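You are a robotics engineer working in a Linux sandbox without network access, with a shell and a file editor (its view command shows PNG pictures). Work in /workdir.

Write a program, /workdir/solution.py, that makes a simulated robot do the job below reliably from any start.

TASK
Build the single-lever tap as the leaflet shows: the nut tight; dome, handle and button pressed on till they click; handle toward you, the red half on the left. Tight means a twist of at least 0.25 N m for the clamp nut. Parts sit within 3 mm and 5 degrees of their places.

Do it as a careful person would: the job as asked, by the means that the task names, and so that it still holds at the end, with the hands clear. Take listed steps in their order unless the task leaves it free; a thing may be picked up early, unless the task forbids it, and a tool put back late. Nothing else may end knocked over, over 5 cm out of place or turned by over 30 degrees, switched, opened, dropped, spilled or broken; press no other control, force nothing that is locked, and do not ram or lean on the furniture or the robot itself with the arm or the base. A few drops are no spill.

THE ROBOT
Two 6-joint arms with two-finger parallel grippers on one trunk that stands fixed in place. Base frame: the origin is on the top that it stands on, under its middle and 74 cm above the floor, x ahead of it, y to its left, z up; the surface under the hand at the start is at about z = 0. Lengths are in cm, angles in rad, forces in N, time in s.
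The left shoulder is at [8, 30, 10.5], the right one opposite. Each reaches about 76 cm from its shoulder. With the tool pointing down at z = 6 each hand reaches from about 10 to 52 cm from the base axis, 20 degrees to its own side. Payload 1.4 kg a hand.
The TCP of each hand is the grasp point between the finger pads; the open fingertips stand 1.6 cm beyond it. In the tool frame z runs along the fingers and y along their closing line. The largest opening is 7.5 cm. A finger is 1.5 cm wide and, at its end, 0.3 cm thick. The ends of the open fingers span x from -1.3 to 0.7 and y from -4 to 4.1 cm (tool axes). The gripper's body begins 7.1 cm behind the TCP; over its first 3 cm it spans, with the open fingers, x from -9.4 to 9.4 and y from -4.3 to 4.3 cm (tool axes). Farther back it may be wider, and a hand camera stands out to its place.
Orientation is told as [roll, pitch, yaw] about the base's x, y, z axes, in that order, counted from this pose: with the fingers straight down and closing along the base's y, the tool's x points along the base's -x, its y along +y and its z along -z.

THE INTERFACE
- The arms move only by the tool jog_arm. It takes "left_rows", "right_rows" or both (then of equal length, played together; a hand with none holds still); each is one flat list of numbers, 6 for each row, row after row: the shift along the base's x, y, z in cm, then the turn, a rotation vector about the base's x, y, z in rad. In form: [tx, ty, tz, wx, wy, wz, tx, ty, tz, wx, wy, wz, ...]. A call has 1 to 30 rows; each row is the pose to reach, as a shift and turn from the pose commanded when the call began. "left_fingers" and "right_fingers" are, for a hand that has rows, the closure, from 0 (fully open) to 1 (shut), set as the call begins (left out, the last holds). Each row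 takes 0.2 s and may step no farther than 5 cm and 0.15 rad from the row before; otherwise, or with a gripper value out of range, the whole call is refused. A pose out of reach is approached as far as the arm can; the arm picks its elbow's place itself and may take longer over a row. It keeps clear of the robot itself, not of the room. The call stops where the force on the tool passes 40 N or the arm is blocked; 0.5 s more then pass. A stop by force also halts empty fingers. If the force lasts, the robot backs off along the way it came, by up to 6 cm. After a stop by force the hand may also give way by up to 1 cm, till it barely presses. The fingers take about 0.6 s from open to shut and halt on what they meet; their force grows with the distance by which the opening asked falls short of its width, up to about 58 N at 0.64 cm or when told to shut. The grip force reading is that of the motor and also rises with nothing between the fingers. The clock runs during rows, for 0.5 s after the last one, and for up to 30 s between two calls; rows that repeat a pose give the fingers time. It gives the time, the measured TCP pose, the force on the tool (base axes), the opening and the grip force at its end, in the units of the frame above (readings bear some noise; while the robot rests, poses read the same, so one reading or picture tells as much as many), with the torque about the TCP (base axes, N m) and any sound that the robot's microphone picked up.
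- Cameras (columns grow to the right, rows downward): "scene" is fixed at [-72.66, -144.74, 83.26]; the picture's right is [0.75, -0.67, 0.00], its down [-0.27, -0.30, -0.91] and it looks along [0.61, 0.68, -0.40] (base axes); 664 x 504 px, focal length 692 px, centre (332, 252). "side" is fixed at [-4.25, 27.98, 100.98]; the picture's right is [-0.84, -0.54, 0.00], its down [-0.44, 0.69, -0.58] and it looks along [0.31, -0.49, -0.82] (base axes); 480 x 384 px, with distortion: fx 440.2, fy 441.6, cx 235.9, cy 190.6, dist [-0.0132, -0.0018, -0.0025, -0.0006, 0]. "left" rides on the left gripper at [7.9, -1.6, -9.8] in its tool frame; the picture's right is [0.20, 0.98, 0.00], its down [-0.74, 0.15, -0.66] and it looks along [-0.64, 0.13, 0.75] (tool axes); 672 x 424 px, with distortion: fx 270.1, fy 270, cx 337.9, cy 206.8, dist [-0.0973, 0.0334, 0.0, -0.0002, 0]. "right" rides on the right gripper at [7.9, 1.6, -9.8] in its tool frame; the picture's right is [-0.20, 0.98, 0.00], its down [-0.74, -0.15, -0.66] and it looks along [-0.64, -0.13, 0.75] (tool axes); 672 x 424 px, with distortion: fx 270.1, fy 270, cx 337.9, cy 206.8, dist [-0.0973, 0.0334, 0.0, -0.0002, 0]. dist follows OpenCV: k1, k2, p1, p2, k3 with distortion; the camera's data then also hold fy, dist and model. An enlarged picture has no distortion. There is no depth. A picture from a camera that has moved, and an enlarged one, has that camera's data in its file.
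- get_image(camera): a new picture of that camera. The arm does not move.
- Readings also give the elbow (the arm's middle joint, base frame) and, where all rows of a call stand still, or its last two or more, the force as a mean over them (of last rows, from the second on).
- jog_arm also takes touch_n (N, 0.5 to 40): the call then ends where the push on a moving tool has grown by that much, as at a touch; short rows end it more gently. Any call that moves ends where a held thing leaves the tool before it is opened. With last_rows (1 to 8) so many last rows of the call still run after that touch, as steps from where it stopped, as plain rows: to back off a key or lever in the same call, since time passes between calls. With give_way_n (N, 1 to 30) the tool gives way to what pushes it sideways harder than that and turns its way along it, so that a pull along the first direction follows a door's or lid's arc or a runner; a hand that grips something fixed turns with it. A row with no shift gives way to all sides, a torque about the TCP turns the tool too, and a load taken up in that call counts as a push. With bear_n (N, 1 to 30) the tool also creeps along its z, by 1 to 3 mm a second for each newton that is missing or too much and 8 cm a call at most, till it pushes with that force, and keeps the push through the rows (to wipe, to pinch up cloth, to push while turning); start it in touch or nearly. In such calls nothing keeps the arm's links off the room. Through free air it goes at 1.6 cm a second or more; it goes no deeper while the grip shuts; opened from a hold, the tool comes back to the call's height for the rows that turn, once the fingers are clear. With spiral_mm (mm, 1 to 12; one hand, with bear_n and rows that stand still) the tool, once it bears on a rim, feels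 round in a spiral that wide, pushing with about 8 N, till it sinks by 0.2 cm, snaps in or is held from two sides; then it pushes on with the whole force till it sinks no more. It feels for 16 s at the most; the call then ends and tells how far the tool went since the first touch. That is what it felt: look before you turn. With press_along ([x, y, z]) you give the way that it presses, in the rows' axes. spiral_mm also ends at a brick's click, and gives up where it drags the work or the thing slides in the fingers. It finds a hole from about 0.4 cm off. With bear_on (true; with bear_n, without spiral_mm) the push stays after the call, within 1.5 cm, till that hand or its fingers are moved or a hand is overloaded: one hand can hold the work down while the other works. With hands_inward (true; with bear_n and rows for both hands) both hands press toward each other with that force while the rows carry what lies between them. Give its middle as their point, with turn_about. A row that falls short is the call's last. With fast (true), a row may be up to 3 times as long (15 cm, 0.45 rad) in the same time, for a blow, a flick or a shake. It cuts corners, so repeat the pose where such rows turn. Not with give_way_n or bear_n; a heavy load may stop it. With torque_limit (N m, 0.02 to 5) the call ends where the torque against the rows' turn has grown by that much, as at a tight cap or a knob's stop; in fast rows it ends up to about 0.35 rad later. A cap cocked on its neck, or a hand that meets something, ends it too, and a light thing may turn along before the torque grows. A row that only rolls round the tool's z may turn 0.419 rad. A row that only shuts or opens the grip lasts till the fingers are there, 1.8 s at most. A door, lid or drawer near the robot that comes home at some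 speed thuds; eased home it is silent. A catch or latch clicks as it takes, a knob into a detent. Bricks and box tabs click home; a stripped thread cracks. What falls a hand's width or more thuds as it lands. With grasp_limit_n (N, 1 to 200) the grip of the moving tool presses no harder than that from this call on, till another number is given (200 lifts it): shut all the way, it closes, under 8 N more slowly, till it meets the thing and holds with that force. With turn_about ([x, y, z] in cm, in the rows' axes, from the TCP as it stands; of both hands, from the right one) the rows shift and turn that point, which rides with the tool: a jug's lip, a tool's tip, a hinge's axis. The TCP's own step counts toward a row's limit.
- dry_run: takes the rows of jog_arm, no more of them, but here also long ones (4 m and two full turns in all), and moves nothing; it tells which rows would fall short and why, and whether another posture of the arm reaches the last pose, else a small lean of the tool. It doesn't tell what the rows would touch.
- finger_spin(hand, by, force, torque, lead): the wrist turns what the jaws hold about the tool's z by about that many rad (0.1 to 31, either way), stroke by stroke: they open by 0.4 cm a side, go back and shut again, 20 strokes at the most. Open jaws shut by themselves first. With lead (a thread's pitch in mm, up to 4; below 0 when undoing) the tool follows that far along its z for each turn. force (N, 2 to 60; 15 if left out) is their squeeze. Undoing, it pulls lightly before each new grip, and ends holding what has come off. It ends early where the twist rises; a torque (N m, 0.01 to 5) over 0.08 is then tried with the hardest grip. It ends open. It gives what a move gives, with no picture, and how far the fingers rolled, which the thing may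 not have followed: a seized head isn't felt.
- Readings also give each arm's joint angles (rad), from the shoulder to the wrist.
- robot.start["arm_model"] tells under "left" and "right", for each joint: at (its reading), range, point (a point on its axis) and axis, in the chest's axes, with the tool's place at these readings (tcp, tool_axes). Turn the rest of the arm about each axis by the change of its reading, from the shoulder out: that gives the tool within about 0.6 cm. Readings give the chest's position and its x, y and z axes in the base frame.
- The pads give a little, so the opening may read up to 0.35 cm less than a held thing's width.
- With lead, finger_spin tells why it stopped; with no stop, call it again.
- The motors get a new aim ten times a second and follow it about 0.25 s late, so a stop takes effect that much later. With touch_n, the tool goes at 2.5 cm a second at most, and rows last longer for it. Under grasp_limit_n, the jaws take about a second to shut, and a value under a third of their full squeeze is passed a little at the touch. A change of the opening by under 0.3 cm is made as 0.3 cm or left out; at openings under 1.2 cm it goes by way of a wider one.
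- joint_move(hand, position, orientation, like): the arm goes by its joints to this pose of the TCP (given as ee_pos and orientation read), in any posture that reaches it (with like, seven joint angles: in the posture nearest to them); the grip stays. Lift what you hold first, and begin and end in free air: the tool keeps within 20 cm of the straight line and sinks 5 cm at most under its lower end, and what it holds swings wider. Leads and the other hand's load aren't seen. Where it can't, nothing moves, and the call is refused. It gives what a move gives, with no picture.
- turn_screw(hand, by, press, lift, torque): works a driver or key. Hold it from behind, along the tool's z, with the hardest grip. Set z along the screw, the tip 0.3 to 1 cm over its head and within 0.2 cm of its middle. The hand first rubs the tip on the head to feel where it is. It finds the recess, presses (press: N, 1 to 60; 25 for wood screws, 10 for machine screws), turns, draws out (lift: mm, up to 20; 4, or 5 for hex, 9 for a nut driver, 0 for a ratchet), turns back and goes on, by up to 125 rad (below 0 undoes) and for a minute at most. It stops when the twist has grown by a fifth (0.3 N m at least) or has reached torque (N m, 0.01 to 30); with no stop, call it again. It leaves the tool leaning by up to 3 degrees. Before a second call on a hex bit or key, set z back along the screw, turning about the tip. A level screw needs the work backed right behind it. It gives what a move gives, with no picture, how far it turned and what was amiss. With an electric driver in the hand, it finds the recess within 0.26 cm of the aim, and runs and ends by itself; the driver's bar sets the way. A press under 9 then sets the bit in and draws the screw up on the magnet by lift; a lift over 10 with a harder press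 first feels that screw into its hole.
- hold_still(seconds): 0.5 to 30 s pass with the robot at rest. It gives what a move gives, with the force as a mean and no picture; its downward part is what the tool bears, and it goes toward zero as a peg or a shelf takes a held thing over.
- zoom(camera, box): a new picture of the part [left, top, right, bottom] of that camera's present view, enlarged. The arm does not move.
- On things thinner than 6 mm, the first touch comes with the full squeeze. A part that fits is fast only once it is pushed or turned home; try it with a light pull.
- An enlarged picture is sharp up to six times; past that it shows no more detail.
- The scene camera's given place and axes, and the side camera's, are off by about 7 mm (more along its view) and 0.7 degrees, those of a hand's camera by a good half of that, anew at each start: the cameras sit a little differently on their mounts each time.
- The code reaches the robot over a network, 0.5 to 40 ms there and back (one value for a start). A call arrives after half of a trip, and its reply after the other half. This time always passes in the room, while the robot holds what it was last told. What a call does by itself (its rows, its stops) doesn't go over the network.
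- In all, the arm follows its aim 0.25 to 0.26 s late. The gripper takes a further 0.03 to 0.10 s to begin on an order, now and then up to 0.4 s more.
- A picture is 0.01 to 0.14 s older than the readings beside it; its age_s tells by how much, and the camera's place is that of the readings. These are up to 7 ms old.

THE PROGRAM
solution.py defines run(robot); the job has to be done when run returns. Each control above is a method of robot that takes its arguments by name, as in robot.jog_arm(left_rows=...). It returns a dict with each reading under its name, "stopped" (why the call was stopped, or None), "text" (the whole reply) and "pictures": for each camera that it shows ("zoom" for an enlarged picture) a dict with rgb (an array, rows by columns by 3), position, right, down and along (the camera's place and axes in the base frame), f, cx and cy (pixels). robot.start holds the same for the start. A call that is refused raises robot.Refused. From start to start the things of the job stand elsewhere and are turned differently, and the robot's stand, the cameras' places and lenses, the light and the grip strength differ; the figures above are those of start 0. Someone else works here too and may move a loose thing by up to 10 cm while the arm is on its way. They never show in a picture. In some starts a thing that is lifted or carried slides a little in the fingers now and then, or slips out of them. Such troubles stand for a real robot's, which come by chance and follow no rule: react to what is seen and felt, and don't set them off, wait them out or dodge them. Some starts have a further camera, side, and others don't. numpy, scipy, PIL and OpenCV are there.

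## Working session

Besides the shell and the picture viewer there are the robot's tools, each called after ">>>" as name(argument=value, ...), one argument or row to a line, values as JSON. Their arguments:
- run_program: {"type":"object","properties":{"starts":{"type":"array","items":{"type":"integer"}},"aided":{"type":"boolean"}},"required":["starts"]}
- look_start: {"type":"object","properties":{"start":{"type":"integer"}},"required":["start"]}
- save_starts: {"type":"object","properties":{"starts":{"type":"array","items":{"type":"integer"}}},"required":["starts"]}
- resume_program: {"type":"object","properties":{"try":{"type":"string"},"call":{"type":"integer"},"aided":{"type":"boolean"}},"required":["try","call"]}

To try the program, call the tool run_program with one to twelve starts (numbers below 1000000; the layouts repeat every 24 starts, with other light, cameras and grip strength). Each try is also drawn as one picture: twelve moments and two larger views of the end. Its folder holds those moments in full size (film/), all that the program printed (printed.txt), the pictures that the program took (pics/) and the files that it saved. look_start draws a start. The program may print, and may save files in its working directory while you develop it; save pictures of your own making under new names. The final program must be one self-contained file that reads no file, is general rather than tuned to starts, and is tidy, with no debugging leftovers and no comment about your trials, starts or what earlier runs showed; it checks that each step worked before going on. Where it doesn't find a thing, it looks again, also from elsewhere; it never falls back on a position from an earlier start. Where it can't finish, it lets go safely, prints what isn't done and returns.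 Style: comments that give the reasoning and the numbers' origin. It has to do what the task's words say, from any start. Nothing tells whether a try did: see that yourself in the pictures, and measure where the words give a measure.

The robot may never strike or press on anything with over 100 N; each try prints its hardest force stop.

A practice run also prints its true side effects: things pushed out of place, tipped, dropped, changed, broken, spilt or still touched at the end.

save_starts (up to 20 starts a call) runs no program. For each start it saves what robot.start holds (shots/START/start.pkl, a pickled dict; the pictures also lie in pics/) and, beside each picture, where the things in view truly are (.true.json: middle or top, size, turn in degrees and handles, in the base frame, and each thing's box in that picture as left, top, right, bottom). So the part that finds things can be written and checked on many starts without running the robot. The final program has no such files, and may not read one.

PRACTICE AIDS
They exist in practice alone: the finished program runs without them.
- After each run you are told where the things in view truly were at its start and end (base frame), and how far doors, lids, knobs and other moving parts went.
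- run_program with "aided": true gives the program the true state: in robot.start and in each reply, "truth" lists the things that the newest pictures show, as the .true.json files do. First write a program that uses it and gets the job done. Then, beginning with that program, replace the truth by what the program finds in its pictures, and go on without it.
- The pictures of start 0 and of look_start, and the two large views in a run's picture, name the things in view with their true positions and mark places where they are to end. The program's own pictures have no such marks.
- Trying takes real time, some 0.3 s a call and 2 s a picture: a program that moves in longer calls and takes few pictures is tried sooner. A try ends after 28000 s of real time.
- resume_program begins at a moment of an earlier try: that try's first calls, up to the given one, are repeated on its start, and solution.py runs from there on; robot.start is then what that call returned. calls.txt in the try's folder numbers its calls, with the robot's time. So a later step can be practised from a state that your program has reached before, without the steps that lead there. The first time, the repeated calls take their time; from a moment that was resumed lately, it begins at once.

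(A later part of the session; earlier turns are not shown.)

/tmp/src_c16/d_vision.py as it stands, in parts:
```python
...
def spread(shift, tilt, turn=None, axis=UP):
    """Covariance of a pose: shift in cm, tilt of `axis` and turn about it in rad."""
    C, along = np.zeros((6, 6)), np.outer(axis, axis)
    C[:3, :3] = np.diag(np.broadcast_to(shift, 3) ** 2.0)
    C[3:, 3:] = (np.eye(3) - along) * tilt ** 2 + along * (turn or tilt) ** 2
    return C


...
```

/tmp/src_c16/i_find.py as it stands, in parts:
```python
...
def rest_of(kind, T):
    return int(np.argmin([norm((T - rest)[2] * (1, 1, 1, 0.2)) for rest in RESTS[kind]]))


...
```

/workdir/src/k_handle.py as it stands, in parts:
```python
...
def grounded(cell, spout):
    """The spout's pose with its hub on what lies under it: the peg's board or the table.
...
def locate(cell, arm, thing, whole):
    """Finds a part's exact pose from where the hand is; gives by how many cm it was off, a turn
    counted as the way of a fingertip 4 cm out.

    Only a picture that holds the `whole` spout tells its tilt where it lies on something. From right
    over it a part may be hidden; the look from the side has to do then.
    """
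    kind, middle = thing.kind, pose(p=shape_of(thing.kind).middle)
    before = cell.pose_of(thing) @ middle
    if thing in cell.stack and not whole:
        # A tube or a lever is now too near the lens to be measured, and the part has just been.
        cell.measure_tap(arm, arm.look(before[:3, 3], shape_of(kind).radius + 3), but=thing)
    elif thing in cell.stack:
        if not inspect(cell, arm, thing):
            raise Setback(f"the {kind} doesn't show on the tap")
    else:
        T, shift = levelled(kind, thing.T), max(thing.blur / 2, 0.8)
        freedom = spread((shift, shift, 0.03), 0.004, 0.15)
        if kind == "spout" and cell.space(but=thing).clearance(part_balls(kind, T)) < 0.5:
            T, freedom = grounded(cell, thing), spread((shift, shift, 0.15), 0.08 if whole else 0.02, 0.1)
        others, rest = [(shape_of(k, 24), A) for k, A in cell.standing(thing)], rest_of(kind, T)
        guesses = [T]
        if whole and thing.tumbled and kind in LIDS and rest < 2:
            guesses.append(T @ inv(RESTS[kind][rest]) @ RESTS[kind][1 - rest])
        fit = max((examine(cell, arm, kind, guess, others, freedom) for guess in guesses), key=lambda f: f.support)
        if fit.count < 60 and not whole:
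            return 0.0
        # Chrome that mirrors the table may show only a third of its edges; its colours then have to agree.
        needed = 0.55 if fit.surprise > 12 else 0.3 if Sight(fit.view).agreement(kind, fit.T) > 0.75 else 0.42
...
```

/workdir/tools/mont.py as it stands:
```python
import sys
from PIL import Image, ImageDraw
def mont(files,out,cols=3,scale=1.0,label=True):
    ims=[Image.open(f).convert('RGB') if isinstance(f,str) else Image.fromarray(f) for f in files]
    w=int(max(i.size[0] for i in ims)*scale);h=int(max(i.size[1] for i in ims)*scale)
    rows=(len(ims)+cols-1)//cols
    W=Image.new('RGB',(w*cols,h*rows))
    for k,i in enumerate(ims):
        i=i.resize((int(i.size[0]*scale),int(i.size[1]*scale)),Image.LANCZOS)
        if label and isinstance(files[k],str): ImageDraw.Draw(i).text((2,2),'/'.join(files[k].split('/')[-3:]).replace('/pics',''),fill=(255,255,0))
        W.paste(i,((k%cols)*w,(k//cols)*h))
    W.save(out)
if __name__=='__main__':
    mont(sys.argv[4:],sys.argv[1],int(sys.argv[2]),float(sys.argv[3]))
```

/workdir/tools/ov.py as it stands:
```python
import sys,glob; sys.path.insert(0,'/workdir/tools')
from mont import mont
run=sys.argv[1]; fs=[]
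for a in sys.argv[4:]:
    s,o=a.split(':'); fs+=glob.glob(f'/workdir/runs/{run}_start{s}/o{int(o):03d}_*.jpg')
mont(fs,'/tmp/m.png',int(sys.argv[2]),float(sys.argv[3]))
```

```bash
cd /workdir; grep -n "^def refine" -A75 src/d_vision.py; grep -h "TRUE tap spout" runs/04[12]_start*/out.txt | awk '{for(i=1;i<=NF;i++) if($i=="tilt") print $(i+1)}' | sort -n | uniq -c | head -30
```

```text
157:def refine(views, shape, T, covariance, reaches=(8, 5, 3, 2), others=(), prior=None):
158-    """Pulls a shape's edges onto those of the pictures, as far as `covariance` about `prior` allows."""
159-    prior = T if prior is None else prior
160-    stiffness = np.linalg.inv(covariance)
161-    fit = Fit(T)
162-    for reach in reaches:
163-        matches = []
164-        for view in views:
165-            size = view.f * shape.radius / max(norm(apply(T, shape.middle) - view.eye), shape.radius)
166-            e = view.edge_points(shape, T, float(np.clip(size / 30, 2, 5)), others)
167-            if len(e["P"]) >= 8:
168-                offset, clear = nearest_edges(view, e["uv"], e["normal"], reach)
169-                matches.append((view, e, e["uv"] + offset[:, None] * e["normal"], clear))
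170-        if not matches:
171-            return Fit(T)
172-        for _ in range(4):
173-            H, g = stiffness.copy(), -stiffness @ gap(T, prior)
174-            good = total = 0
175-            for view, e, found, clear in matches:
176-                W = apply(T, e["P"])
177-                miss = ((found - view.project(W)) * e["normal"]).sum(1)
178-                # Nearer to the lens than the fingertips, a shape's small faults show large.
179-                far = np.minimum(np.linalg.norm(W - view.eye, axis=1) / 12, 1)
180-                weight = np.where(e["strong"], 1.0, 0.4) * far
181-                good += (weight * np.minimum(clear / 0.4, 1) * (far * np.abs(miss) < view.tolerance)).sum()
182-                total += weight.sum()
183-                # Neighbouring points err together, so each counts as good to 2 pixels only.
184-                w = weight * clear / (1 + (miss / (0.3 * reach)) ** 2) * (far / 2.0) ** 2
185-                J = pixel_jacobian(view, W, e["normal"], T[:3, 3])
186-                H += J.T @ (J * w[:, None])
187-                g += J.T @ (w * miss)
188-            T = nudged(T, np.linalg.solve(H, g))
189-        fit = Fit(T, good / total, sum(len(m[3]) for m in matches), np.linalg.inv(H), good - 0.3 * total)
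190-    fit.prior, fit.surprise = prior, float(gap(T, prior) @ stiffness @ gap(T, prior))
191-    fit.share = matches[0][1]["share"]
192-    return fit
193-
194-
195-def edge_responses(view):
196-    """For 8 directions, how clearly an edge runs across that direction near each pixel."""
197-    if view._responses is None:
198-        gx, gy = (cv2.Sobel(view.smooth, cv2.CV_32F, *d, scale=1 / 8) for d in ((1, 0), (0, 1)))
199-        xx, xy, yy = (cv2.GaussianBlur((a * b).sum(2), (0, 0), 0.8) for a, b in ((gx, gx), (gx, gy), (gy, gy)))
200-        size = np.sqrt(xx + yy)
201-        ridge = size / (cv2.dilate(size, np.ones((3, 3))) + 1e-3)
202-        clear = np.clip((size - 1.5) / (size + 6.0), 0, 1) * ridge ** 2
203-        view._responses = []
204-        for a in np.arange(8) * math.pi / 8:
205-            agree = ((xx - yy) * math.cos(2 * a) + 2 * xy * math.sin(2 * a)) / (xx + yy + 1e-3)
206-            response = cv2.dilate(clear * np.maximum(agree, 0) ** 2, np.ones((3, 3)))
207-            view._responses.append(cv2.GaussianBlur(response, (0, 0), 0.8))
208-    return view._responses
209-
210-
211-def slide(view, shape, T, reach, others=(), points=120):
212-    """Slides the shape's outline over the picture, `reach` pixels each way; gives the score map."""
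213-    size = view.f * shape.radius / max(norm(apply(T, shape.middle) - view.eye), shape.radius)
214-    e = view.edge_points(shape, T, max(size * 14 / points, 1.5), others, clip=False)
215-    responses, n = edge_responses(view), 2 * reach + 1
216-    score = np.zeros((n, n), np.float32)
217-    bins = np.round(np.arctan2(e["normal"][:, 1], e["normal"][:, 0]) / (math.pi / 8)).astype(int) % 8
218-    weights = np.where(e["strong"], 1.0, 0.4)
219-    for (u, v), k, w in zip((np.round(e["uv"]).astype(int) - reach).tolist(), bins.tolist(), weights.tolist()):
220-        patch = responses[k][max(v, 0):max(v + n, 0), max(u, 0):max(u + n, 0)]
221-        top, left = max(-v, 0), max(-u, 0)
222-        score[top:top + patch.shape[0], left:left + patch.shape[1]] += w * patch
223-    return score / max(weights.sum(), 1)
224-
225-
226-def best_slide(view, shape, T, reach, others=()):
227-    """The pose, slid across the line of sight, that matches best."""
228-    score = slide(view, shape, T, reach, others)
229-    v, u = np.unravel_index(score.argmax(), score.shape)
230-    middle = apply(T, shape.middle)
231-    uv = view.project(middle) + (u - reach, v - reach)
232-    to = view.eye + view.rays(uv) * norm(middle - view.eye)
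     30 0
     43 1
    143 2
      2 3
     10 15
      2 16
      2 19
     52 20
      9 21
      7 22
      2 23
      1 24
      1 25
      2 26
      1 27
      1 35
      1 87
      1 88
     27 90
      2 91
      3 92
      1 93
      1 96
      4 101
      7 109
      1 110
```

```bash
cd /workdir; sed -n 233,275p src/d_vision.py; grep -n "class Fit" -A14 src/d_vision.py
```

```text
    return Fit(shifted(T, to - middle), float(score[v, u]))


def search(view, shape, poses, covariance, others=(), keep=2):
    """The best fit near any of the guessed poses; each is tried as it is and slid to its best match."""
    distance = norm(apply(poses[0], shape.middle) - view.eye)
    doubt = math.sqrt(covariance[:3, :3].diagonal().max()) * view.f / distance
    slid = [(best_slide(view, shape, T, int(np.clip(2.5 * doubt, 6, 110)), others), T) for T in poses]
    slid.sort(key=lambda pair: -pair[0].score)
    starts = [(fit.T, prior) for fit, prior in slid[:keep]] + [(slid[0][1],) * 2] * (doubt < 40)
    fits = [refine([view], shape, T, covariance, (10, 7, 5, 3, 2), others, prior) for T, prior in starts]
    return likeliest(fits)


def likeliest(fits):
    """Of two fits that are nearly as good, the one nearer to its guess wins."""
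    return max(fits, key=lambda fit: fit.score - 0.003 * fit.surprise)


def search_by_hub(view, kind, T, covariance):
    """A lever or tube may pass so near the lens that it would drag the fit off. So the hub is fitted
    alone, and the rest is then swung about it, in steps that move it by under 1 mm."""
    hub, rest = (Shape(piece) for piece in pieces_of(kind, 48))
    start = search(view, hub, [T], covariance, [(rest, T)]).T
    swung = [start @ flat_pose(0, 0, 0, turn) for turn in np.arange(-12, 13) * 0.01]
    return likeliest([refine([view], shape_of(kind), A, covariance, (6, 4, 2), prior=T) for A in swung])
132:class Fit:
133-    """A fitted pose, the share of its edges that the picture bears out, and its covariance.
134-
135-    The surprise is the squared distance from the prior pose, in standard deviations; the share
136-    tells how much of the shape is in the picture and not hidden; the support is the number of edge
137-    points that speak for the pose, beyond the 30 % that find some edge by chance.
138-    """
139-
140-    def __init__(self, T, score=0.0, count=0, covariance=None, support=0.0):
141-        self.T, self.score, self.count, self.covariance, self.support = T, score, count, covariance, support
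142-        self.prior, self.surprise, self.share = T, 0.0, 0.0
143-
144-    def or_better(self, other):
145-        """Another fit takes over if it is clearly better, and not merely by hiding its doubtful edges."""
146-        return other if other.score > self.score + 0.05 and other.support > self.support else self
```

```bash
cd /workdir; python - <<'E'
import sys; sys.path.insert(0,'tools'); from ed import *
sub('src/k_handle.py','''            T, freedom = grounded(cell, thing), spread((shift, shift, 0.15), 0.08 if whole else 0.02, 0.1)
''','''            T = grounded(cell, thing)
            freedom = spread((shift, shift, 0.15), 0.08 if whole and rest_of(kind, T) == 0 else 0.02, 0.1)
''')
E
python /tmp/t1.py
```

```text
start [42.45 30.    3.05] mid [33.8 28.1  2. ] 100.7 tube z [2.56 2.54 1.23 1.21 1.57] grounded [2.96 2.9  1.15 1.09 1.4 ] plan 7.1
scan 99 [42.81 29.26  3.09] mid [34.3 27.2  1. ] 100.8 tube z [ 2.2   2.07 -0.73 -0.9  -0.68] grounded [2.99 2.94 1.25 1.2  1.53] plan 13.1
      fit 0.72 n 212 surprise 1
1.380100676637879
locate [42.57 29.38  3.5 ] mid [33.9 27.9  2.2] 101.1 tube z [2.89 2.84 1.09 1.03 1.36] grounded [2.98 2.93 1.19 1.13 1.46] plan 7.0
scan 102 [42.67 29.24  3.25] mid [34.2 27.2  1.1] 101.1 tube z [ 2.34  2.2  -0.68 -0.87 -0.63] grounded [3.05 3.01 1.45 1.42 1.77] plan 10.1
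      fit 0.75 n 238 surprise 1
1.2719189781718883
locate [42.64 29.36  3.48] mid [33.9 27.8  2.2] 101.5 tube z [2.88 2.83 1.15 1.1  1.45] grounded [3.03 2.98 1.3  1.25 1.6 ] plan 7.0
scan 105 [42.53 29.22  3.37] mid [34.  27.4  1.5] 101.4 tube z [ 2.55  2.44 -0.09 -0.23  0.05] grounded [2.98 2.92 1.05 0.98 1.33] plan 6.3
      fit 0.84 n 294 surprise 4
0.31439863030653564
locate [42.48 29.24  3.42] mid [33.9 27.5  1.8] 102.2 tube z [2.67 2.6  0.41 0.31 0.66] grounded [3.05 3.01 1.27 1.22 1.61] plan 7.3
[np.float64(0.76), np.float64(0.75), np.float64(0.37)]
refound [43.03 28.06  3.73] mid [34.6 27.2  0.8] 108.2 tube z [ 2.43  2.27 -1.7  -1.92 -1.48] grounded [3.26 3.23 1.01 0.99 1.6 ] plan inf
scan 125 [43.39 27.83  3.87] mid [35.2 26.7  0.5] 111.5 tube z [ 2.37  2.19 -2.37 -2.62 -2.09] grounded [3.45 3.44 1.28 1.31 2.07] plan inf
      fit 0.62 n 237 surprise 1
2.187031474702762
locate [43.14 27.87  4.16] mid [34.4 27.3  2.4] 112.0 tube z [3.29 3.28 1.12 1.14 1.89] grounded [3.39 3.36 0.97 0.96 1.7 ] plan 7.2
scan 128 [43.14 27.98  4.04] mid [34.6 27.2  1.4] 112.5 tube z [ 2.84  2.74 -0.67 -0.78 -0.11] grounded [3.44 3.42 1.12 1.13 1.9 ] plan 8.9
      fit 0.71 n 202 surprise 2
0.9027404496151786
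locate [43.08 28.    4.19] mid [34.4 27.6  2.2] 112.8 tube z [3.23 3.2  0.73 0.73 1.49] grounded [3.46 3.45 1.2  1.22 2.  ] plan 7.2
scan 131 [43.08 27.99  4.19] mid [34.4 27.6  2.2] 112.8 tube z [3.23 3.2  0.73 0.73 1.49] grounded [3.46 3.45 1.2  1.22 2.  ] plan 7.2
      fit 0.70 n 246 surprise 1
0.14293642055221076
locate [43.14 28.11  4.21] mid [34.4 27.6  2.3] 112.4 tube z [3.3  3.28 0.94 0.94 1.7 ] grounded [3.42 3.4  1.06 1.06 1.82] plan 7.2
scan 135 [43.31 28.03  4.  ] mid [34.7 27.1  1.7] 110.9 tube z [ 2.94  2.87 -0.06 -0.13  0.51] grounded [3.37 3.35 1.09 1.08 1.79] plan 8.1
      fit 0.81 n 239 surprise 6
0.21776067156051465
locate [43.42 27.99  3.98] mid [34.8 27.3  1.9] 111.3 tube z [2.99 2.94 0.26 0.22 0.9 ] grounded [3.4  3.38 1.15 1.15 1.87] plan 7.7
```

```bash
cd /workdir; python - <<'E'
import sys; sys.path.insert(0,'tools'); from ed import *
sub('src/k_handle.py','''    Only a picture that holds the `whole` spout tells its tilt where it lies on something. From right
    over it a part may be hidden; the look from the side has to do then.''','''    Only a picture that holds the `whole` spout tells how it leans on its peg. From right over it
    a part may be hidden; the look from the side has to do then.''')
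E
python tools/sm.py 042 | cut -c1-170; grep -n -B14 -A8 "SETBACK the spout isn't" runs/042_start2022/out.txt | cut -c1-200 | head -70
```

```text
## 042_start2016 [516 946s] END ['The tap is built.']
    [109 190s] PUT_DOWN spout
    [203 399s] PUT_DOWN cartridge
    [250 495s] SETBACK the fingers didn't shut on the nut
## 042_start2017 [485 896s] END ['The tap is built.']
    [438 798s] PUT_DOWN button
## 042_start2018 [534 989s] END ['The tap is built.']
    [122 233s] PUT_DOWN spout
    [218 432s] PUT_DOWN cartridge
    [237 477s] SETBACK the cartridge isn't where it was
    [237 477s] SURVEY ['cartridge']
## 042_start2021 [502 916s] END ['The tap is built.']
    [122 211s] PUT_DOWN spout
    [149 283s] PUT_DOWN spout
## 042_start2022 [486 856s] END ['The tap is built.']
    [123 187s] SETBACK the spout isn't where it was
    [123 187s] SURVEY ['spout']
    [139 212s] SETBACK the spout isn't where it was
    [420 712s] SETBACK the fingers didn't shut on the handle
## 042_start2023 [540 985s] END ['The tap is built.']
    [53 72s] PUT_DOWN base ring
    [149 253s] SETBACK stopped in row 9 (right hand): the held thing left the tool; the commanded pose is now the 
    [150 254s] SURVEY ['spout']
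    [172 304s] PUT_DOWN spout
    [444 810s] SETBACK stopped in row 5 (right hand): the arm was blocked; the commanded pose is now the measured 
## 042_start2026 [449 785s] END ['The tap is built.']
## 042_start2027 [512 954s] END ['The tap is built.']
    [92 153s] SURVEY ['spout']
    [114 216s] PUT_DOWN spout
    [229 452s] SWIVEL spout -0.45
    [435 816s] SWIVEL spout 0.00
## 042_start2028 [549 1037s] END ['The tap is built.']
    [100 154s] SETBACK no hand can get at the spout
    [103 157s] SETBACK no hand can get at the spout
    [119 197s] SETBACK stopped in row 8 (left hand): the held thing left the tool; the commanded pose is now the m
    [120 198s] SURVEY ['spout']
    [126 207s] SETBACK no hand can get at the spout
    [129 210s] SETBACK no hand can get at the spout
    [133 214s] SETBACK no hand can get at the spout
    [149 250s] PUT_DOWN spout
    [174 324s] PUT_DOWN spout
    [443 829s] PUT_DOWN dome
## 042_start2029 [507 917s] END ['The tap is built.']
    [181 301s] SWIVEL spout 0.45
    [194 342s] SURVEY ['cartridge']
    [379 661s] SWIVEL spout 0.00
## 042_start2030 [519 980s] END ['The tap is built.']
    [102 193s] PUT_DOWN spout
    [441 820s] PUT_DOWN handle
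## 042_start2036 [447 810s] END ['The tap is built.']
182-[118 172s]    fit tap score 0.89 n 852 surprise 1 [ 0.02  0.04  0.02 -0.05  0.05  0.19]  o73
183-[118 172s]    fit glide ring score 0.78 n 353 surprise 4 [-0.01 -0.04 -0.72  0.06 -0.32  1.17]  o74
184-[118 172s] inspected glide ring True [  0.01   0.04   2.88   0.4    0.18 151.17]
185-[118 172s]    TRUE glide ring [33.1, 58.0, 1.8] yaw -6.0 tilt 0 [1.6, 2.0]
186-[118 172s]    TRUE glide ring [37.0, 24.5, 3.1] yaw -35.0 tilt 0 [2.9, 3.3]
187-[118 172s] RESULT advance glide ring True whim 0.0 cpu 39
188-[118 172s] CHECKPOINT p3 call 118
189-[118 172s] CAL [37.08 24.55  3.14] [-0.52 -0.2  -0.08  3.34 -1.7  -4.04] [ 0.    0.04 -0.3  -2.17  1.97  1.02]
190-[118 172s] ===== advance spout
191-[118 172s] plan spout right cost 3.8 VIA lean 0.72 open 7.3 at [44.49 -8.63] target 
192-[120 187s] view spout right [43.94 -9.22 11.83] lean 0.34
193-[121 187s] SCAN right [0.5  0.51 1.2  1.13 1.67 0.35] missing ['spout', 'handle'] o75
194-[122 187s]    fit spout score 0.46 n 164 surprise 13 [ 5.76  2.89  0.13 -2.66  3.03  0.26] LOCATE o76
195-[123 187s] SCAN right [0.5  0.51 1.2  1.13 1.67 0.35] missing ['spout', 'handle'] o77
196:[123 187s] SETBACK the spout isn't where it was
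197-[123 187s] SURVEY ['spout']
198-[125 194s]    offers handle ['0.65/0.64 off 0', '0.45/0.67 off 31']
199-[126 194s]    fit handle score 0.70 n 170 surprise 0 [ 0.01  0.07  0.01  0.02 -0.02  0.19] col 0.50 share 1.00 EX q 0.56 range 68 off 0.2 yaw 25 o78
200-[127 194s]    fit handle score 0.30 n 83 surprise 27 [ 7.42  1.43  0.22 -0.21 -0.24 -3.63] col 0.52 share 0.65 EX q -0.11 range 63 off 32.7 yaw 171 o79
201-[127 194s] SCAN right [ 0.31 -0.43  1.78  1.46  1.58  0.01] missing ['spout', 'handle'] o80
202-[129 199s]    offers spout ['0.65/0.82 off 19', '0.65/0.81 off 1']
203-[130 199s]    fit spout score 0.60 n 196 surprise 1 [-0.19  0.19 -0.1  -0.9  -2.7   3.22] col 0.90 share 1.00 EX q 0.65 range 75 off 18.8 yaw 167 o81
204-[131 199s]    fit spout score 0.52 n 216 surprise 1 [ 0.08  0.88 -0.36  0.83 -3.31 -0.24] col 0.84 share 1.00 EX q 0.56 range 76 off 0.4 yaw -0 o82
205-[131 199s]    offers handle ['0.44/0.79 off 35', '0.42/0.68 off 35']
206-[132 199s]    fit handle score 0.47 n 85 surprise 0 [-0.45  0.77 -0.03  0.02  0.03 -0.72] col 0.59 share 0.61 EX q 0.33 range 67 off 34.2 yaw 171 o83
207-[133 199s]    fit handle score 0.40 n 85 surprise 0 [ 0.36  0.15  0.04 -0.03 -0.03  1.23] col 0.61 share 0.63 EX q 0.29 range 65 off 35.0 yaw 170 o84
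208-[133 199s] SCAN right [ 0.9  -0.44  1.79  1.46  1.57 -0.  ] missing ['spout', 'handle'] o85
209-[133 199s] plan spout left cost 1.1 final lean 0.36 open 7.3 at [20.83 45.5 ] target [ 0.   -0.    3.35 -0.  ]
210-[134 207s] view spout left [14.15 44.4  21.1 ] lean 0.32
211-[134 207s] plan spout left cost 1.1 final lean 0.24 open 7.3 at [20.83 45.5 ] target [-0.   -0.    3.35 -0.  ]
212-[134 207s] GRIP spout left cost 1.1 final lean 0.24 open 7.3 at [20.83 45.5 ] target [-0.   -0.    3.35 -0.  ]
213-[136 212s]   steady [-0.01  0.03  0.05 -0.03 -0.29 -0.05]
214-[137 212s]    fit spout score 0.25 n 265 surprise 0 [-0.15  0.12  0.    0.02  0.    1.91] LOCATE o86
215-[138 212s]    offers spout ['0.76/0.77 off 0']
216-[139 212s]    fit spout score 0.73 n 267 surprise 0 [-0.01  0.04  0.02  0.69 -0.29 -0.17] col 0.71 share 1.00 EX q 0.75 range 21 off 0.3 yaw -1 o87
217-[139 212s] SCAN left [-0.92 -0.27  2.13  1.04  1.55  0.24] missing ['handle'] o88
218:[139 212s] SETBACK the spout isn't where it was
219-[139 212s] plan spout left cost 4.5 final lean 0.00 open 7.3 at [21.5  48.59] target [0.   0.   3.35 0.  ]
220-[140 219s] view spout left [15.77 60.82 15.12] lean 0.09
221-[141 219s] SCAN left [-1.2   0.16  1.53  1.45  1.51 -1.9 ] missing ['handle'] o89
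222-[142 219s]    fit spout score 0.75 n 262 surprise 0 [-0.07  0.02 -0.01 -0.02 -0.06  0.85] LOCATE o90
223-[142 219s] located spout off 0.20 [21.42 48.61  0.94]
224-[142 219s]    TRUE tap spout [21.1, 57.1, 2.6] yaw -178.0 tilt 20 [-5.1, 10.3]
225-[142 219s] plan spout left cost 4.5 final lean 0.00 open 7.3 at [21.42 48.61] target [0.   0.   3.35 0.  ]
226-[142 219s] GRIP spout left cost 4.5 final lean 0.00 open 7.3 at [21.42 48.61] target [0.   0.   3.35 0.  ]
```

```bash
cd /workdir; python tools/ov.py 042 2 1.0 2022:75 2022:76 2022:81 2022:82 2022:86 2022:87; grep -n "spout" runs/042_start2022/out.txt | head -14 | cut -c1-200
```

```text
19:[13 6s] SCAN left [ 0.01 -0.45  1.79  1.45  1.57  0.  ] missing ['spout', 'cartridge', 'dome', 'handle'] o11
20:[14 6s]    offers spout ['0.51/0.79 off 74', '0.50/0.75 off 73']
21:[15 6s]    fit spout score 0.51 n 242 surprise 0 [-0.16  0.24 -0.08  2.34  0.19  3.48] col 0.71 share 0.99 EX q 0.52 range 48 off 73.0 yaw -88 o12
22:[16 6s]    fit spout score 0.43 n 265 surprise 0 [-0.45 -0.04  0.16  0.35  0.    0.14] col 0.71 share 1.00 EX q 0.44 range 49 off 72.1 yaw -101 o13
27:[18 6s] SCAN right [ 0.01 -0.45  1.8   1.45  1.57 -0.  ] missing ['spout', 'cartridge', 'handle'] o16
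29:[20 14s]    offers spout ['0.51/0.79 off 74', '0.53/0.68 off 76']
30:[21 14s]    fit spout score 0.48 n 246 surprise 0 [-0.49  0.29  0.14  1.28  0.43  1.01] col 0.70 share 1.00 EX q 0.48 range 48 off 73.0 yaw -90 o17
31:[22 14s]    fit spout score 0.48 n 196 surprise 0 [-0.31  0.17  0.71 -1.46 -0.67  2.55] col 0.53 share 0.92 EX q 0.42 range 53 off 74.7 yaw -97 o18
35:[24 14s] SCAN right [-0.   -0.44  1.79  1.46  1.57 -0.  ] missing ['spout', 'cartridge', 'handle'] o21
36:[26 19s] SCAN right [ 0.29 -0.44  1.79  1.46  1.57 -0.  ] missing ['spout', 'cartridge', 'handle'] o22
37:[28 22s]    offers spout ['0.52/0.55 off 44']
38:[29 22s]    fit spout score 0.49 n 183 surprise 0 [-0.11 -0.24  0.02 -0.8   0.05 -0.02] col 0.46 share 0.90 EX q 0.33 range 71 off 43.3 yaw 129 o23
44:[32 22s] SCAN right [ 0.61 -0.44  1.79  1.46  1.57  0.  ] missing ['spout', 'handle'] o27
45:[34 27s]    offers spout ['0.42/0.64 off 77', '0.45/0.59 off 75']
```

View /tmp/m.png

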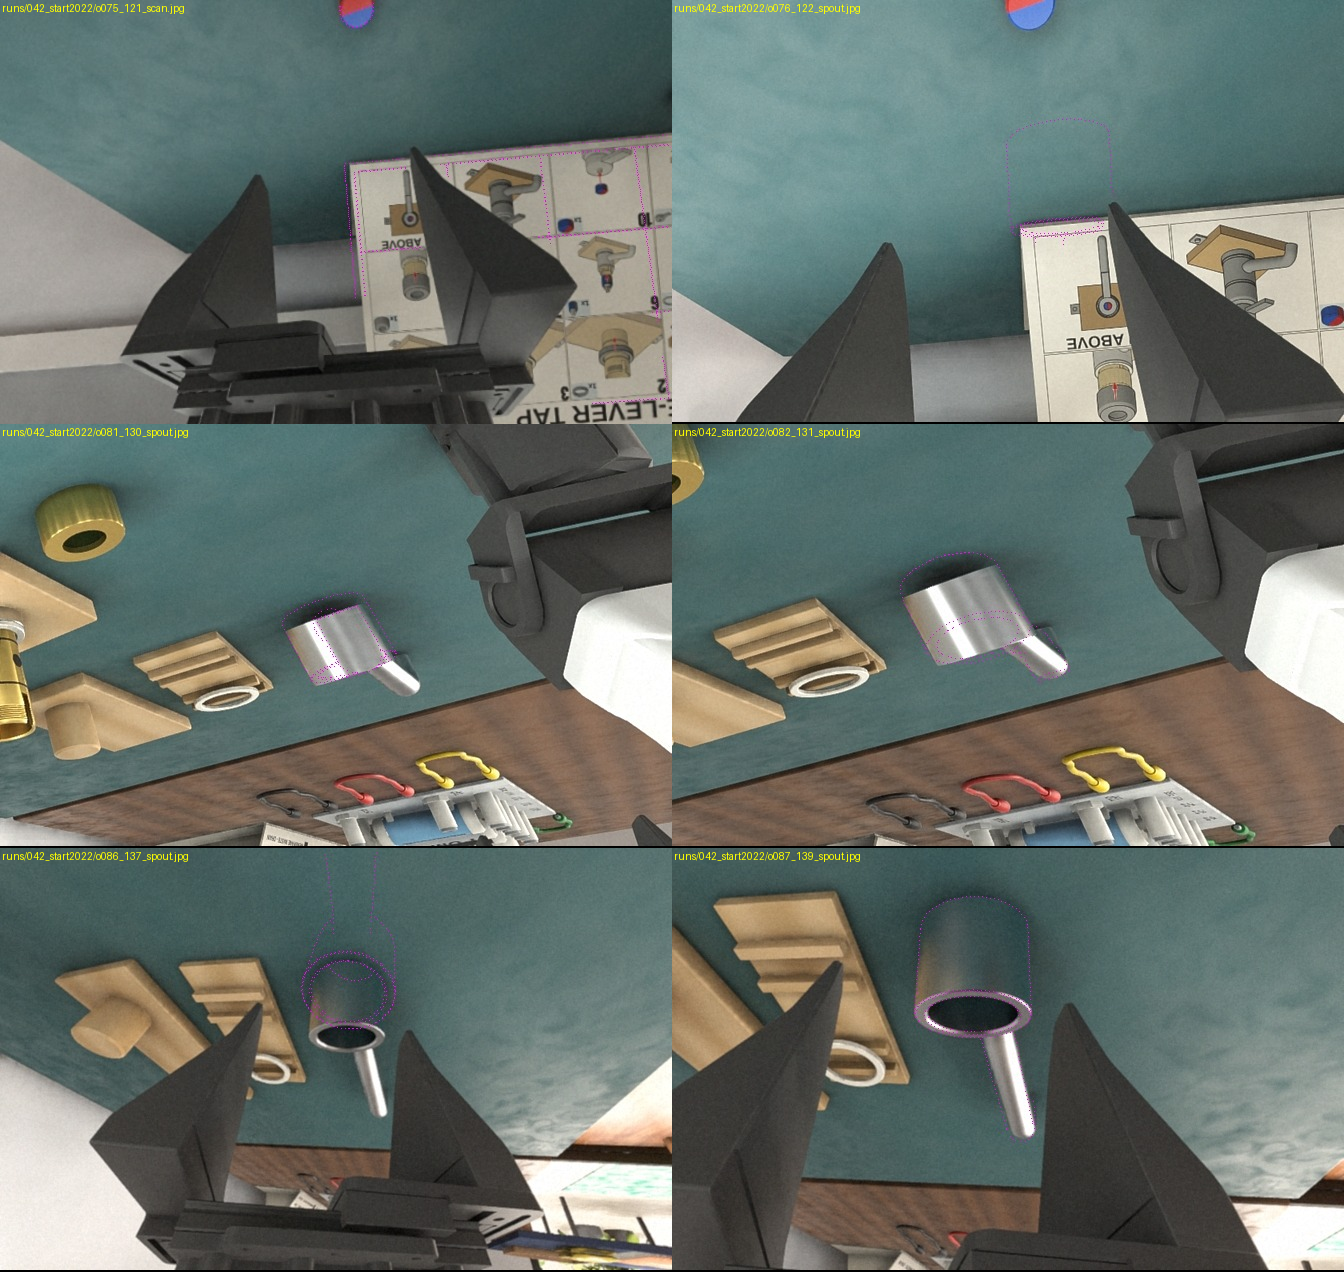

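```bash
cd /workdir; awk '/===== advance button/{f=1} f' runs/042_start2022/out.txt | cut -c1-190 | grep -v "steady" | head -70; cat src/l_fit.py
```

```text
[451 783s] ===== advance button
[451 783s] plan button left cost 4.9 final lean 0.72 open 3.8 at [41.66 -7.33] target [ 0.   0.  14.7 -0. ]
[451 783s] plan button left cost 4.9 final lean 0.72 open 3.8 at [41.66 -7.33] target [ 0.   0.  14.7 -0. ]
[452 790s] view button left [36.65 -6.14 15.41] lean 0.35
[453 790s] SCAN left [0.9  0.77 0.61 1.44 1.8  0.7 ] missing [] o186
[454 790s]    fit button score 0.96 n 534 surprise 0 [-0.04  0.01  0.03 -0.05 -0.   -0.4 ] LOCATE o187
[454 790s] located button off 0.05 [41.61 -7.31  0.  ]
[454 790s]    TRUE red and blue button [41.6, -7.2, 0.5] yaw 12.0 tilt 0 [0.0, 1.0]
[454 790s] plan button left cost 4.9 final lean 0.72 open 3.8 at [41.61 -7.31] target [ 0.   0.  14.7 -0. ]
[454 790s] GRIP button left cost 4.9 final lean 0.72 open 3.8 at [41.61 -7.31] target [ 0.   0.  14.7 -0. ]
[457 797s]    fit button score 0.99 n 460 surprise 1 [ 0.06  0.14  0.1  -0.02 -0.17  0.18] LOCATE o188
[457 797s] located button off 0.14 [41.66 -7.18  0.01]
[457 797s]    TRUE red and blue button [41.6, -7.2, 0.5] yaw 12.0 tilt 0 [0.0, 1.0]
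[462 810s] gripped True 1.87 57.1 [0.99 0.94 0.91 1.15 2.3  1.47] [ 0.   -0.   -0.08  0.21 -0.23 -0.02]
[464 814s]    fit button score 0.99 n 232 surprise 0 [-0.06 -0.03  0.04 -0.24  0.11  0.2 ]  o189
[464 814s]    TRUE red and blue button [41.7, -7.3, 5.5] yaw 13.0 tilt 0 [5.0, 6.0]
[464 814s] APPROACH button
[466 820s]    fit button score 0.89 n 233 surprise 0 [-0.01  0.06  0.03  0.07  0.23  0.36]  o190
[466 820s]    TRUE red and blue button [37.0, 24.4, 20.5] yaw -88.0 tilt 0 [20.0, 21.0]
[467 820s]    fit tap score 0.79 n 94 surprise 0 [ 0.01  0.05 -0.01  0.04 -0.04  0.  ]  o191
[469 824s]    fit button score 0.93 n 191 surprise 0 [0.01 0.01 0.02 0.02 0.15 0.1 ]  o192
[469 824s]    fit tap score 0.81 n 142 surprise 2 [-0.06 -0.03  0.06 -0.01 -0.04 -0.01]  o193
[469 824s]   see z 17.33 [-0.   -0.01  0.15 -0.12 -0.4 ] F [0.9, -0.6, -0.6] M [0.06, 0.0, -0.02] op 1.86
[471 828s]    fit button score 0.91 n 191 surprise 0 [0.   0.02 0.02 0.03 0.2  0.14]  o194
[471 828s]    fit tap score 0.76 n 184 surprise 1 [ 0.01  0.02  0.02 -0.01 -0.09  0.  ]  o195
[471 828s]   see z 16.57 [ 0.06 -0.   -0.11 -0.07 -0.08] F [-0.5, -0.6, -0.5] M [0.02, -0.02, -0.01] op 1.86
[471 828s] done approach False
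[471 828s]    TRUE red and blue button [37.0, 24.5, 17.1] yaw -87.0 tilt 0 [16.6, 17.6]
[471 828s] SLIDE_ON button 15.2
[473 831s]    fit button score 0.89 n 193 surprise 0 [0.   0.02 0.02 0.   0.17 0.15]  o196
[473 831s]    fit tap score 0.76 n 194 surprise 1 [-0.    0.04  0.01  0.   -0.09  0.  ]  o197
[473 831s]   see z 15.60 [-0.   -0.06 -0.03  0.04  0.11] F [0.0, 0.1, 0.4] M [-0.02, 0.02, -0.01] op 1.86
[474 835s]   play to 15.10 F 4 turn 0.00: z 14.76 [-0.04  0.09  0.33  0.38 -0.01] F [0.8, -1.1, 1.5] M [-0.01, -0.01, -0.02] op 1.86
[474 835s] done slide_on False
[474 835s]    TRUE red and blue button [36.9, 24.5, 15.3] yaw -87.0 tilt 1 [14.8, 15.9]
[474 835s] PRESS button
[475 837s]   play to 14.80 F 5 turn 0.00: z 14.73 [-0.05  0.07  0.25  0.43  0.03] F [1.2, 0.4, 4.1] M [-0.03, 0.06, 0.03] op 1.86
[476 838s]   play to 14.80 F 9 turn 0.00: z 14.57 [-0.09  0.15  0.44  0.38 -0.01] F [0.4, -0.6, 7.4] M [-0.04, 0.0, 0.0] op 1.86
[477 840s]   play to 14.80 F 13 turn 0.00: z 14.49 [-0.09  0.16  0.51  0.52 -0.13] F [-0.1, -0.6, 10.4] M [-0.09, -0.01, -0.02] op 1.86
[478 841s]   TEXT jog_arm heard: snap
[478 841s]   play to 14.80 F 16 turn 0.00: z 14.43 [-0.2   0.15  0.46  0.68 -0.16] F [-0.7, -0.2, 14.9] M [-0.14, -0.07, 0.0] op 1.86
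[479 843s]   play to 14.70 F 0 turn 0.00: z 14.72 [-0.06 -0.08 -0.14  0.27 -0.42] F [0.6, 0.8, -0.5] M [-0.03, -0.04, -0.03] op 1.86
[479 843s] done press True
[479 843s]    TRUE red and blue button [36.9, 24.5, 15.2] yaw -87.0 tilt 0 [14.7, 15.7]
[479 843s] LET_GO button [36.98 24.44 14.72]
[482 848s] view button left [34.13 27.55 24.14] lean 0.59
[483 848s]    fit tap score 0.88 n 242 surprise 1 [ 0.01 -0.09  0.01 -0.11 -0.05 -0.02]  o198
[483 848s]    fit button score 0.95 n 253 surprise 0 [-0.02 -0.03 -0.01 -0.23 -0.31  2.74]  o199
[483 848s] inspected button True [ 0.02  0.02 14.69  0.23  0.3   2.52]
[483 848s]    TRUE red and blue button [36.9, 24.5, 15.2] yaw -87.0 tilt 0 [14.7, 15.7]
[483 848s] RESULT advance button True whim 0.0 cpu 130
[483 848s] CHECKPOINT p11 call 483
[483 848s] CAL [37.04 24.52  3.14] [-0.42 -0.07  0.25  3.04 -1.62 -3.97] [-0.05 -0.09 -0.44 -1.65  1.83  0.89]
[483 848s] ===== straighten spout
[484 852s] view spout left [24.23 25.04 14.44] lean 0.34
[485 852s]    fit tap score 0.88 n 406 surprise 0 [ 0.03  0.    0.01  0.01 -0.07 -0.02]  o200
[485 852s]    fit spout score 0.63 n 143 surprise 0 [0.01 0.   0.04 0.28 0.37 0.04]  o201
[485 852s] inspected spout True [-0.07 -0.    3.39 -0.28  1.41  0.3 ]
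[485 852s]    TRUE tap spout [29.4, 24.4, 7.7] yaw -89.0 tilt 2 [2.9, 12.5]
[485 852s] RESULT straighten spout True whim 0.0 cpu 131
[486 856s] END
# ------------------------------------------------------------ work on the tap
class Fitting:
    """Leads a held part along the tap's axis. Heights are those of its underside over the table."""

    def __init__(self, cell, step, plan):
        self.cell, self.step, self.arm, self.target = cell, step, plan.arm, plan.target
        self.clicks, self.unseen, self.aside = cell.clicks, 0, np.zeros(3)

    def goal(self, z, turn=0.0):
        return self.cell.tap @ flat_pose(0, 0, z - self.target[2, 3], turn) @ shifted(self.target, self.aside)

    def tool_at(self, z, turn=0.0):
        return self.goal(z, turn) @ inv(self.arm.in_hand)

    @property
    def height(self):
        return self.arm.held_pose[2, 3]

    def cost_at(self, tool, opening):
        return pose_cost(self.arm, [tool], hand_balls(opening), self.cell.space(self.arm))

    def see(self):
        """One picture shows both the part and the tap, so the arm's errors drop out between them."""
        rise, radius = (0.3, 5.3) if self.step.kind == "spout" else (-0.5, 4.5)
        view = self.arm.look(self.cell.tap[:3, 3] + (self.height + rise) * UP, radius)
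        tap = self.cell.tap_shapes()[0], self.cell.tap
        self.unseen = 0 if self.cell.measure_held(self.arm, view, [tap]) else self.unseen + 1
        if self.unseen == 2:
            raise Setback(f"the {self.step.kind} doesn't show between the fingers")
        self.cell.measure_tap(self.arm, view)

    def play(self, heights, forces=0.0, turns=0.0, tremor=0.8):
        """Plays rows of heights, downward forces and turns; gives the height at which the part ends."""
        commands = [self.arm.angles(self.tool_at(z, turn), force)
                    for z, force, turn in np.broadcast(heights, forces, turns)]
        self.arm.tremble(commands + commands[-1:] * 2, tremor, 4)
        return self.height

    def align(self, z, tolerance):
        """Brings the part onto the axis at a height. The fits have 0.8 to 1 mm of play."""
        for _ in range(5):
            off = gap(self.arm.held_pose, self.goal(z))
            if norm(off[:2]) < tolerance and abs(off[2]) < 0.2 and norm(off[3:5]) < 0.012 and abs(off[5]) < 0.02:
                return
            self.arm.steady(self.tool_at(z))
            self.arm.take_up_load()
            self.see()

    def approach(self):
        """Carries the part over the tap, as high as the arm can, till the camera has shown where it is."""
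        top, entry = stack_top(self.cell), self.step.part.entry
        for above in (4, 3, 2.2, 1.5):
            if self.arm.reach(self.tool_at(top + above))[1] > 0.04:
                break
        travel(self.arm, self.tool_at(top + above))
        look_in_hand(self.cell, self.arm)
        # The board's edges in a wider picture tell how the tap is turned.
        self.cell.measure_tap(self.arm, self.arm.look(self.cell.tap[:3, 3] + (self.height - top / 2) * UP, 10))
        self.arm.steady(self.tool_at(top + 1.5))
        self.arm.take_up_load()
        self.see()
        way = np.array([self.tool_at(z) for z in (max(self.step.seat, LOWEST), entry)])
        if not np.isfinite(self.cost_at(way, self.arm.held_width + 0.8)).all():
            raise Setback(f"the {self.step.kind} has slid too far in the fingers")
        if top > entry + 0.1:
            self.align(top + 0.5, 0.15)

    def slide_on(self, edge):
        """Feels the part over an edge with 4 N and leads it down; where it hangs, it is aligned anew.

        A picture tells least about distance, so later tries are a little nearer to the camera or farther.
        """
        halt = self.step.halt
        to_camera = unit((inv(self.cell.tap) @ self.arm.true_pose() @ self.arm.mount)[:3, 3] * (1, 1, 0))
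        for miss in (0, 0, 0.18, -0.18, 0, 0.33, -0.33):
            self.aside = miss * to_camera
            self.align(edge + 0.4, 0.07)
            z = self.play(np.r_[np.linspace(self.height, edge - 0.1, 5), [edge - 0.1] * 6],
                          np.r_[[0] * 5, 1, 2, 3, 4, 4, 4])
            while halt + 0.1 < z < edge - 0.35:
                # A stretch of 1.5 cm can't press harder than about 10 N.
                edge, z = z, self.play(np.linspace(z, max(z - 1.5, halt), 5))
            # The joints' friction may leave the hand 0.3 cm over its aim.
            if z < halt + 0.35:
                return
            self.see()
            edge = self.height
        raise Setback(f"the {self.step.kind} doesn't slide on")

    def press(self):
        """Pushes harder till the click is heard. Without one, a pull of 5 N tells whether the part holds."""
        step = self.step
        try:
            # The arm stops by itself at 40 N.
            for force in np.linspace(0.6 * step.part.click, min(1.3 * step.part.click + 10, 36), 5):
                self.play([step.halt] * 3, force, tremor=0.5)
                if self.cell.clicks > self.clicks:
                    break
            pressed = self.play(step.seat, np.linspace(force, 0, 4), tremor=0.5)
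        finally:
            step.secured = self.cell.clicks > self.clicks
        if not step.secured:
            step.secured = self.play(step.seat, [-2, -5, -5, -5], tremor=0.5) < pressed + 0.45
            self.play(step.seat, [0, 3, 3, 0], tremor=0.5)

    def stroke(self, z, turn, end, twists):
        """Turns the nut clockwise till `end` or till it is tight; gives where it ended, and whether tight.

        The joints' friction shows in the twist, so only what it has beyond its usual value counts.
        Tight is then 0.45 N m, well over the 0.25 asked for, or a lasting 0.3 where the pads slip.
        """
        beyond = [0.0] * 3
        while turn > end:
            # Near the end the twist grows by 2.3 N m a radian.
            start, turn = turn, max(turn - (0.24 if beyond[-1] < 0.18 else 0.07), end)
            self.play(z, 4.0, [(start + turn) / 2, turn], tremor=0)
            twists.append(self.arm.reading("wrist_torque")[2])
            beyond.append(twists[-1] - np.clip(np.median(twists), 0, 0.3))
            if min(beyond[-2:]) > 0.45 or np.median(beyond[-4:]) > 0.3:
                return turn, True
            if norm(gap(self.arm.held_pose, self.goal(z))[:2]) > 0.6:
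                # Slipping pads walk off the nut sideways, so they need a new grip.
                return turn, sorted(beyond[-6:])[-2] > 0.3
        return turn, False

    def tighten(self):
        """Screws the nut down stroke by stroke. It is tight when two grips in a row find it so."""
        step, arm = self.step, self.arm
        z, wide = (step.seat + step.halt) / 2, step.part.width + LETTING_GO
        turns = np.arange(-11, 12) * 0.2
        barred = turns[self.cost_at(np.array([self.tool_at(z, turn) for turn in turns]), wide) > 2]
        end, start = barred[barred < -0.5].max(initial=-2.2) + 0.2, barred[barred > 0.5].min(initial=2.2) - 0.2
        turn, twists, was_tight, turned = 0.0, [], False, 0.0
        # The thread takes three turns, and its start may be up to one turn away.
        while turned < 6 * 2 * math.pi:
            before = turn
            turn, tight = self.stroke(z, turn, end, twists)
            self.play(z, 0.0, [turn], tremor=0)
            if tight and was_tight:
                step.secured = True
                return
            was_tight, turned = tight, turned + before - turn
            arm.set_opening(wide)
            back = min(start, max(end + 1.2, 0.4)) if tight else start
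            self.play(z, 0.0, np.linspace(turn, back, int(abs(back - turn) / 0.12) + 3), tremor=0.6)
            turn = back
            arm.set_opening(0)
            if abs(arm.opening - arm.held_width) > 0.4:
                raise Setback("the fingers didn't shut on the nut")
        raise Setback("the nut doesn't get tight")

    def finish(self):
        """Brings home a part that has slid on, and lets go of it."""
        step = self.step
        if step.kind == "nut":
            self.tighten()
        elif step.part.click:
            self.press()
        elif step.halt <= step.seat:
            self.play(step.halt, [2, 4, 6, 6, 6, 3, 0])
        let_go(self.cell, self.arm, step.home(yaw_of(self.target)))

    def swivel(self):
        turn = wrap(yaw_of(inv(self.goal(self.height)) @ self.arm.held_pose))
        self.play(self.height, 0.0, np.r_[np.linspace(turn, 0, int(abs(turn) / 0.05) + 2), [0] * 4])
        let_go(self.cell, self.arm, self.target)
```

```bash
cd /workdir; cat > /tmp/t2.py <<'E'
import glob,re,numpy as np
rows=[]
for f in sorted(glob.glob('runs/0[34]*_start*/out.txt')):
    L=open(f).read()
    if 'RESULT advance button True' not in L: continue
    def last(n):
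        m=re.findall(r'TRUE %s \[[^\]]*\] yaw (-?[\d.]+)'%n,L); return float(m[-1]) if m else np.nan
    b,h,s,c=[last(n) for n in ('red and blue button','lever handle','tap spout','[a-z ]*cartridge')]
    if np.isnan(h): h=last('[a-z ]*handle')
    fr=np.round(np.nanmedian([x if abs(x)<170 else 180 for x in (b,h,s)])/45)*45
    w=lambda x:(x-fr+180)%360-180
    ins=re.findall(r'inspected button True \[([^\]]*)\]',L)
    lean=re.findall(r'GRIP button \w+ cost \S+ \w+ lean (\S+)',L)
    rows.append((f[5:-8],w(b),w(h),w(s),w(c),float(ins[-1].split()[-1]) if ins else np.nan,float(lean[-1]) if lean else np.nan))
A=np.array([r[1:] for r in rows]); print(len(A))
for k,n in enumerate(('button','handle','spout','cartridge')):
    v,c=np.unique(A[:,k][~np.isnan(A[:,k])],return_counts=True); print(n,dict(zip(v,c)))
v,c=np.unique(A[:,0]-A[:,1],return_counts=True); print('b-h',dict(zip(v,c)))
for r in rows:
    if abs(r[1])>=2 or abs(r[1]-r[2])>=3 or abs(r[2])>=3: print(r)
E
python /tmp/t2.py | sed 's/np.float64//g; s/np.int64//g'
```

```text
58
button {(-2.0): (1), (-1.0): (15), (0.0): (36), (1.0): (3), (2.0): (2), (3.0): (1)}
handle {(-2.0): (1), (-1.0): (18), (0.0): (30), (1.0): (9)}
spout {(-1.0): (8), (0.0): (40), (1.0): (10)}
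cartridge {(-1.0): (4), (0.0): (42), (1.0): (11), (2.0): (1)}
b-h {(-2.0): (1), (-1.0): (10), (0.0): (34), (1.0): (12), (4.0): (1)}
('037_start48', (-2.0), (0.0), (0.0), (0.0), -1.9, 0.72)
('041_start1015', (2.0), (1.0), (0.0), (0.0), 2.96, 0.48)
('042_start2022', (3.0), (-1.0), (1.0), (0.0), 2.52, 0.72)
('042_start2023', (2.0), (1.0), (0.0), (0.0), 2.06, 0.48)
```

```bash
cd /workdir; python tools/ov.py 042 3 0.8 2022:188 2022:189 2022:190 2022:191 2022:194 2022:195 2022:198 2022:199 2022:200; sed -n 135,158p src/g_cell.py
```

```text
        def fit_within(scale, pivots, rolls):
            in_tool = np.diag(np.array([0.15 * scale, 0.03, 0.15 * scale, 0.01, 0.035 * scale, 0.01]) ** 2)
            rolled = 0.02 + 0.01 * scale + max(rolls) / 2
            covariance = to_world @ in_tool @ to_world.T + spread(0.02, 0.003) + np.outer(roll, roll) * rolled ** 2
            poses = [nudged(T, to_world[:, 4] * a + roll * b) for a in pivots for b in rolls]
            if kind in LEVERED and arm.held_width > 3 and scale == 1:
                return search_by_hub(view, kind, T, covariance)
            return search(view, shape_of(kind), poses, covariance, others, keep=2 + scale // 2)
        fit = near = fit_within(1, [0], [0])
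        if fit.score < min(0.75, arm.held_score - 0.08):
            # Only a tube or a lever shows a roll well enough to be followed far.
            rolls = np.arange(-2, 3) * 0.08 if kind in LEVERED else [0]
            fit = fit.or_better(fit_within(5, np.arange(-4, 5) * 0.09, rolls))
        if fit.score < 0.55:
            fit = fit.or_better(fit_within(5, np.arange(-15, 16) * 0.09, [0]))
        if fit.score < 0.5 or fit.count < 40:
            return False
        arm.in_hand, arm.held_score = inv(tool) @ fit.T, fit.score
        if fit is not near or fit.surprise > 8:
            arm.as_gripped = arm.in_hand
        return True


# ------------------------------------------------------------ ways for an arm
```

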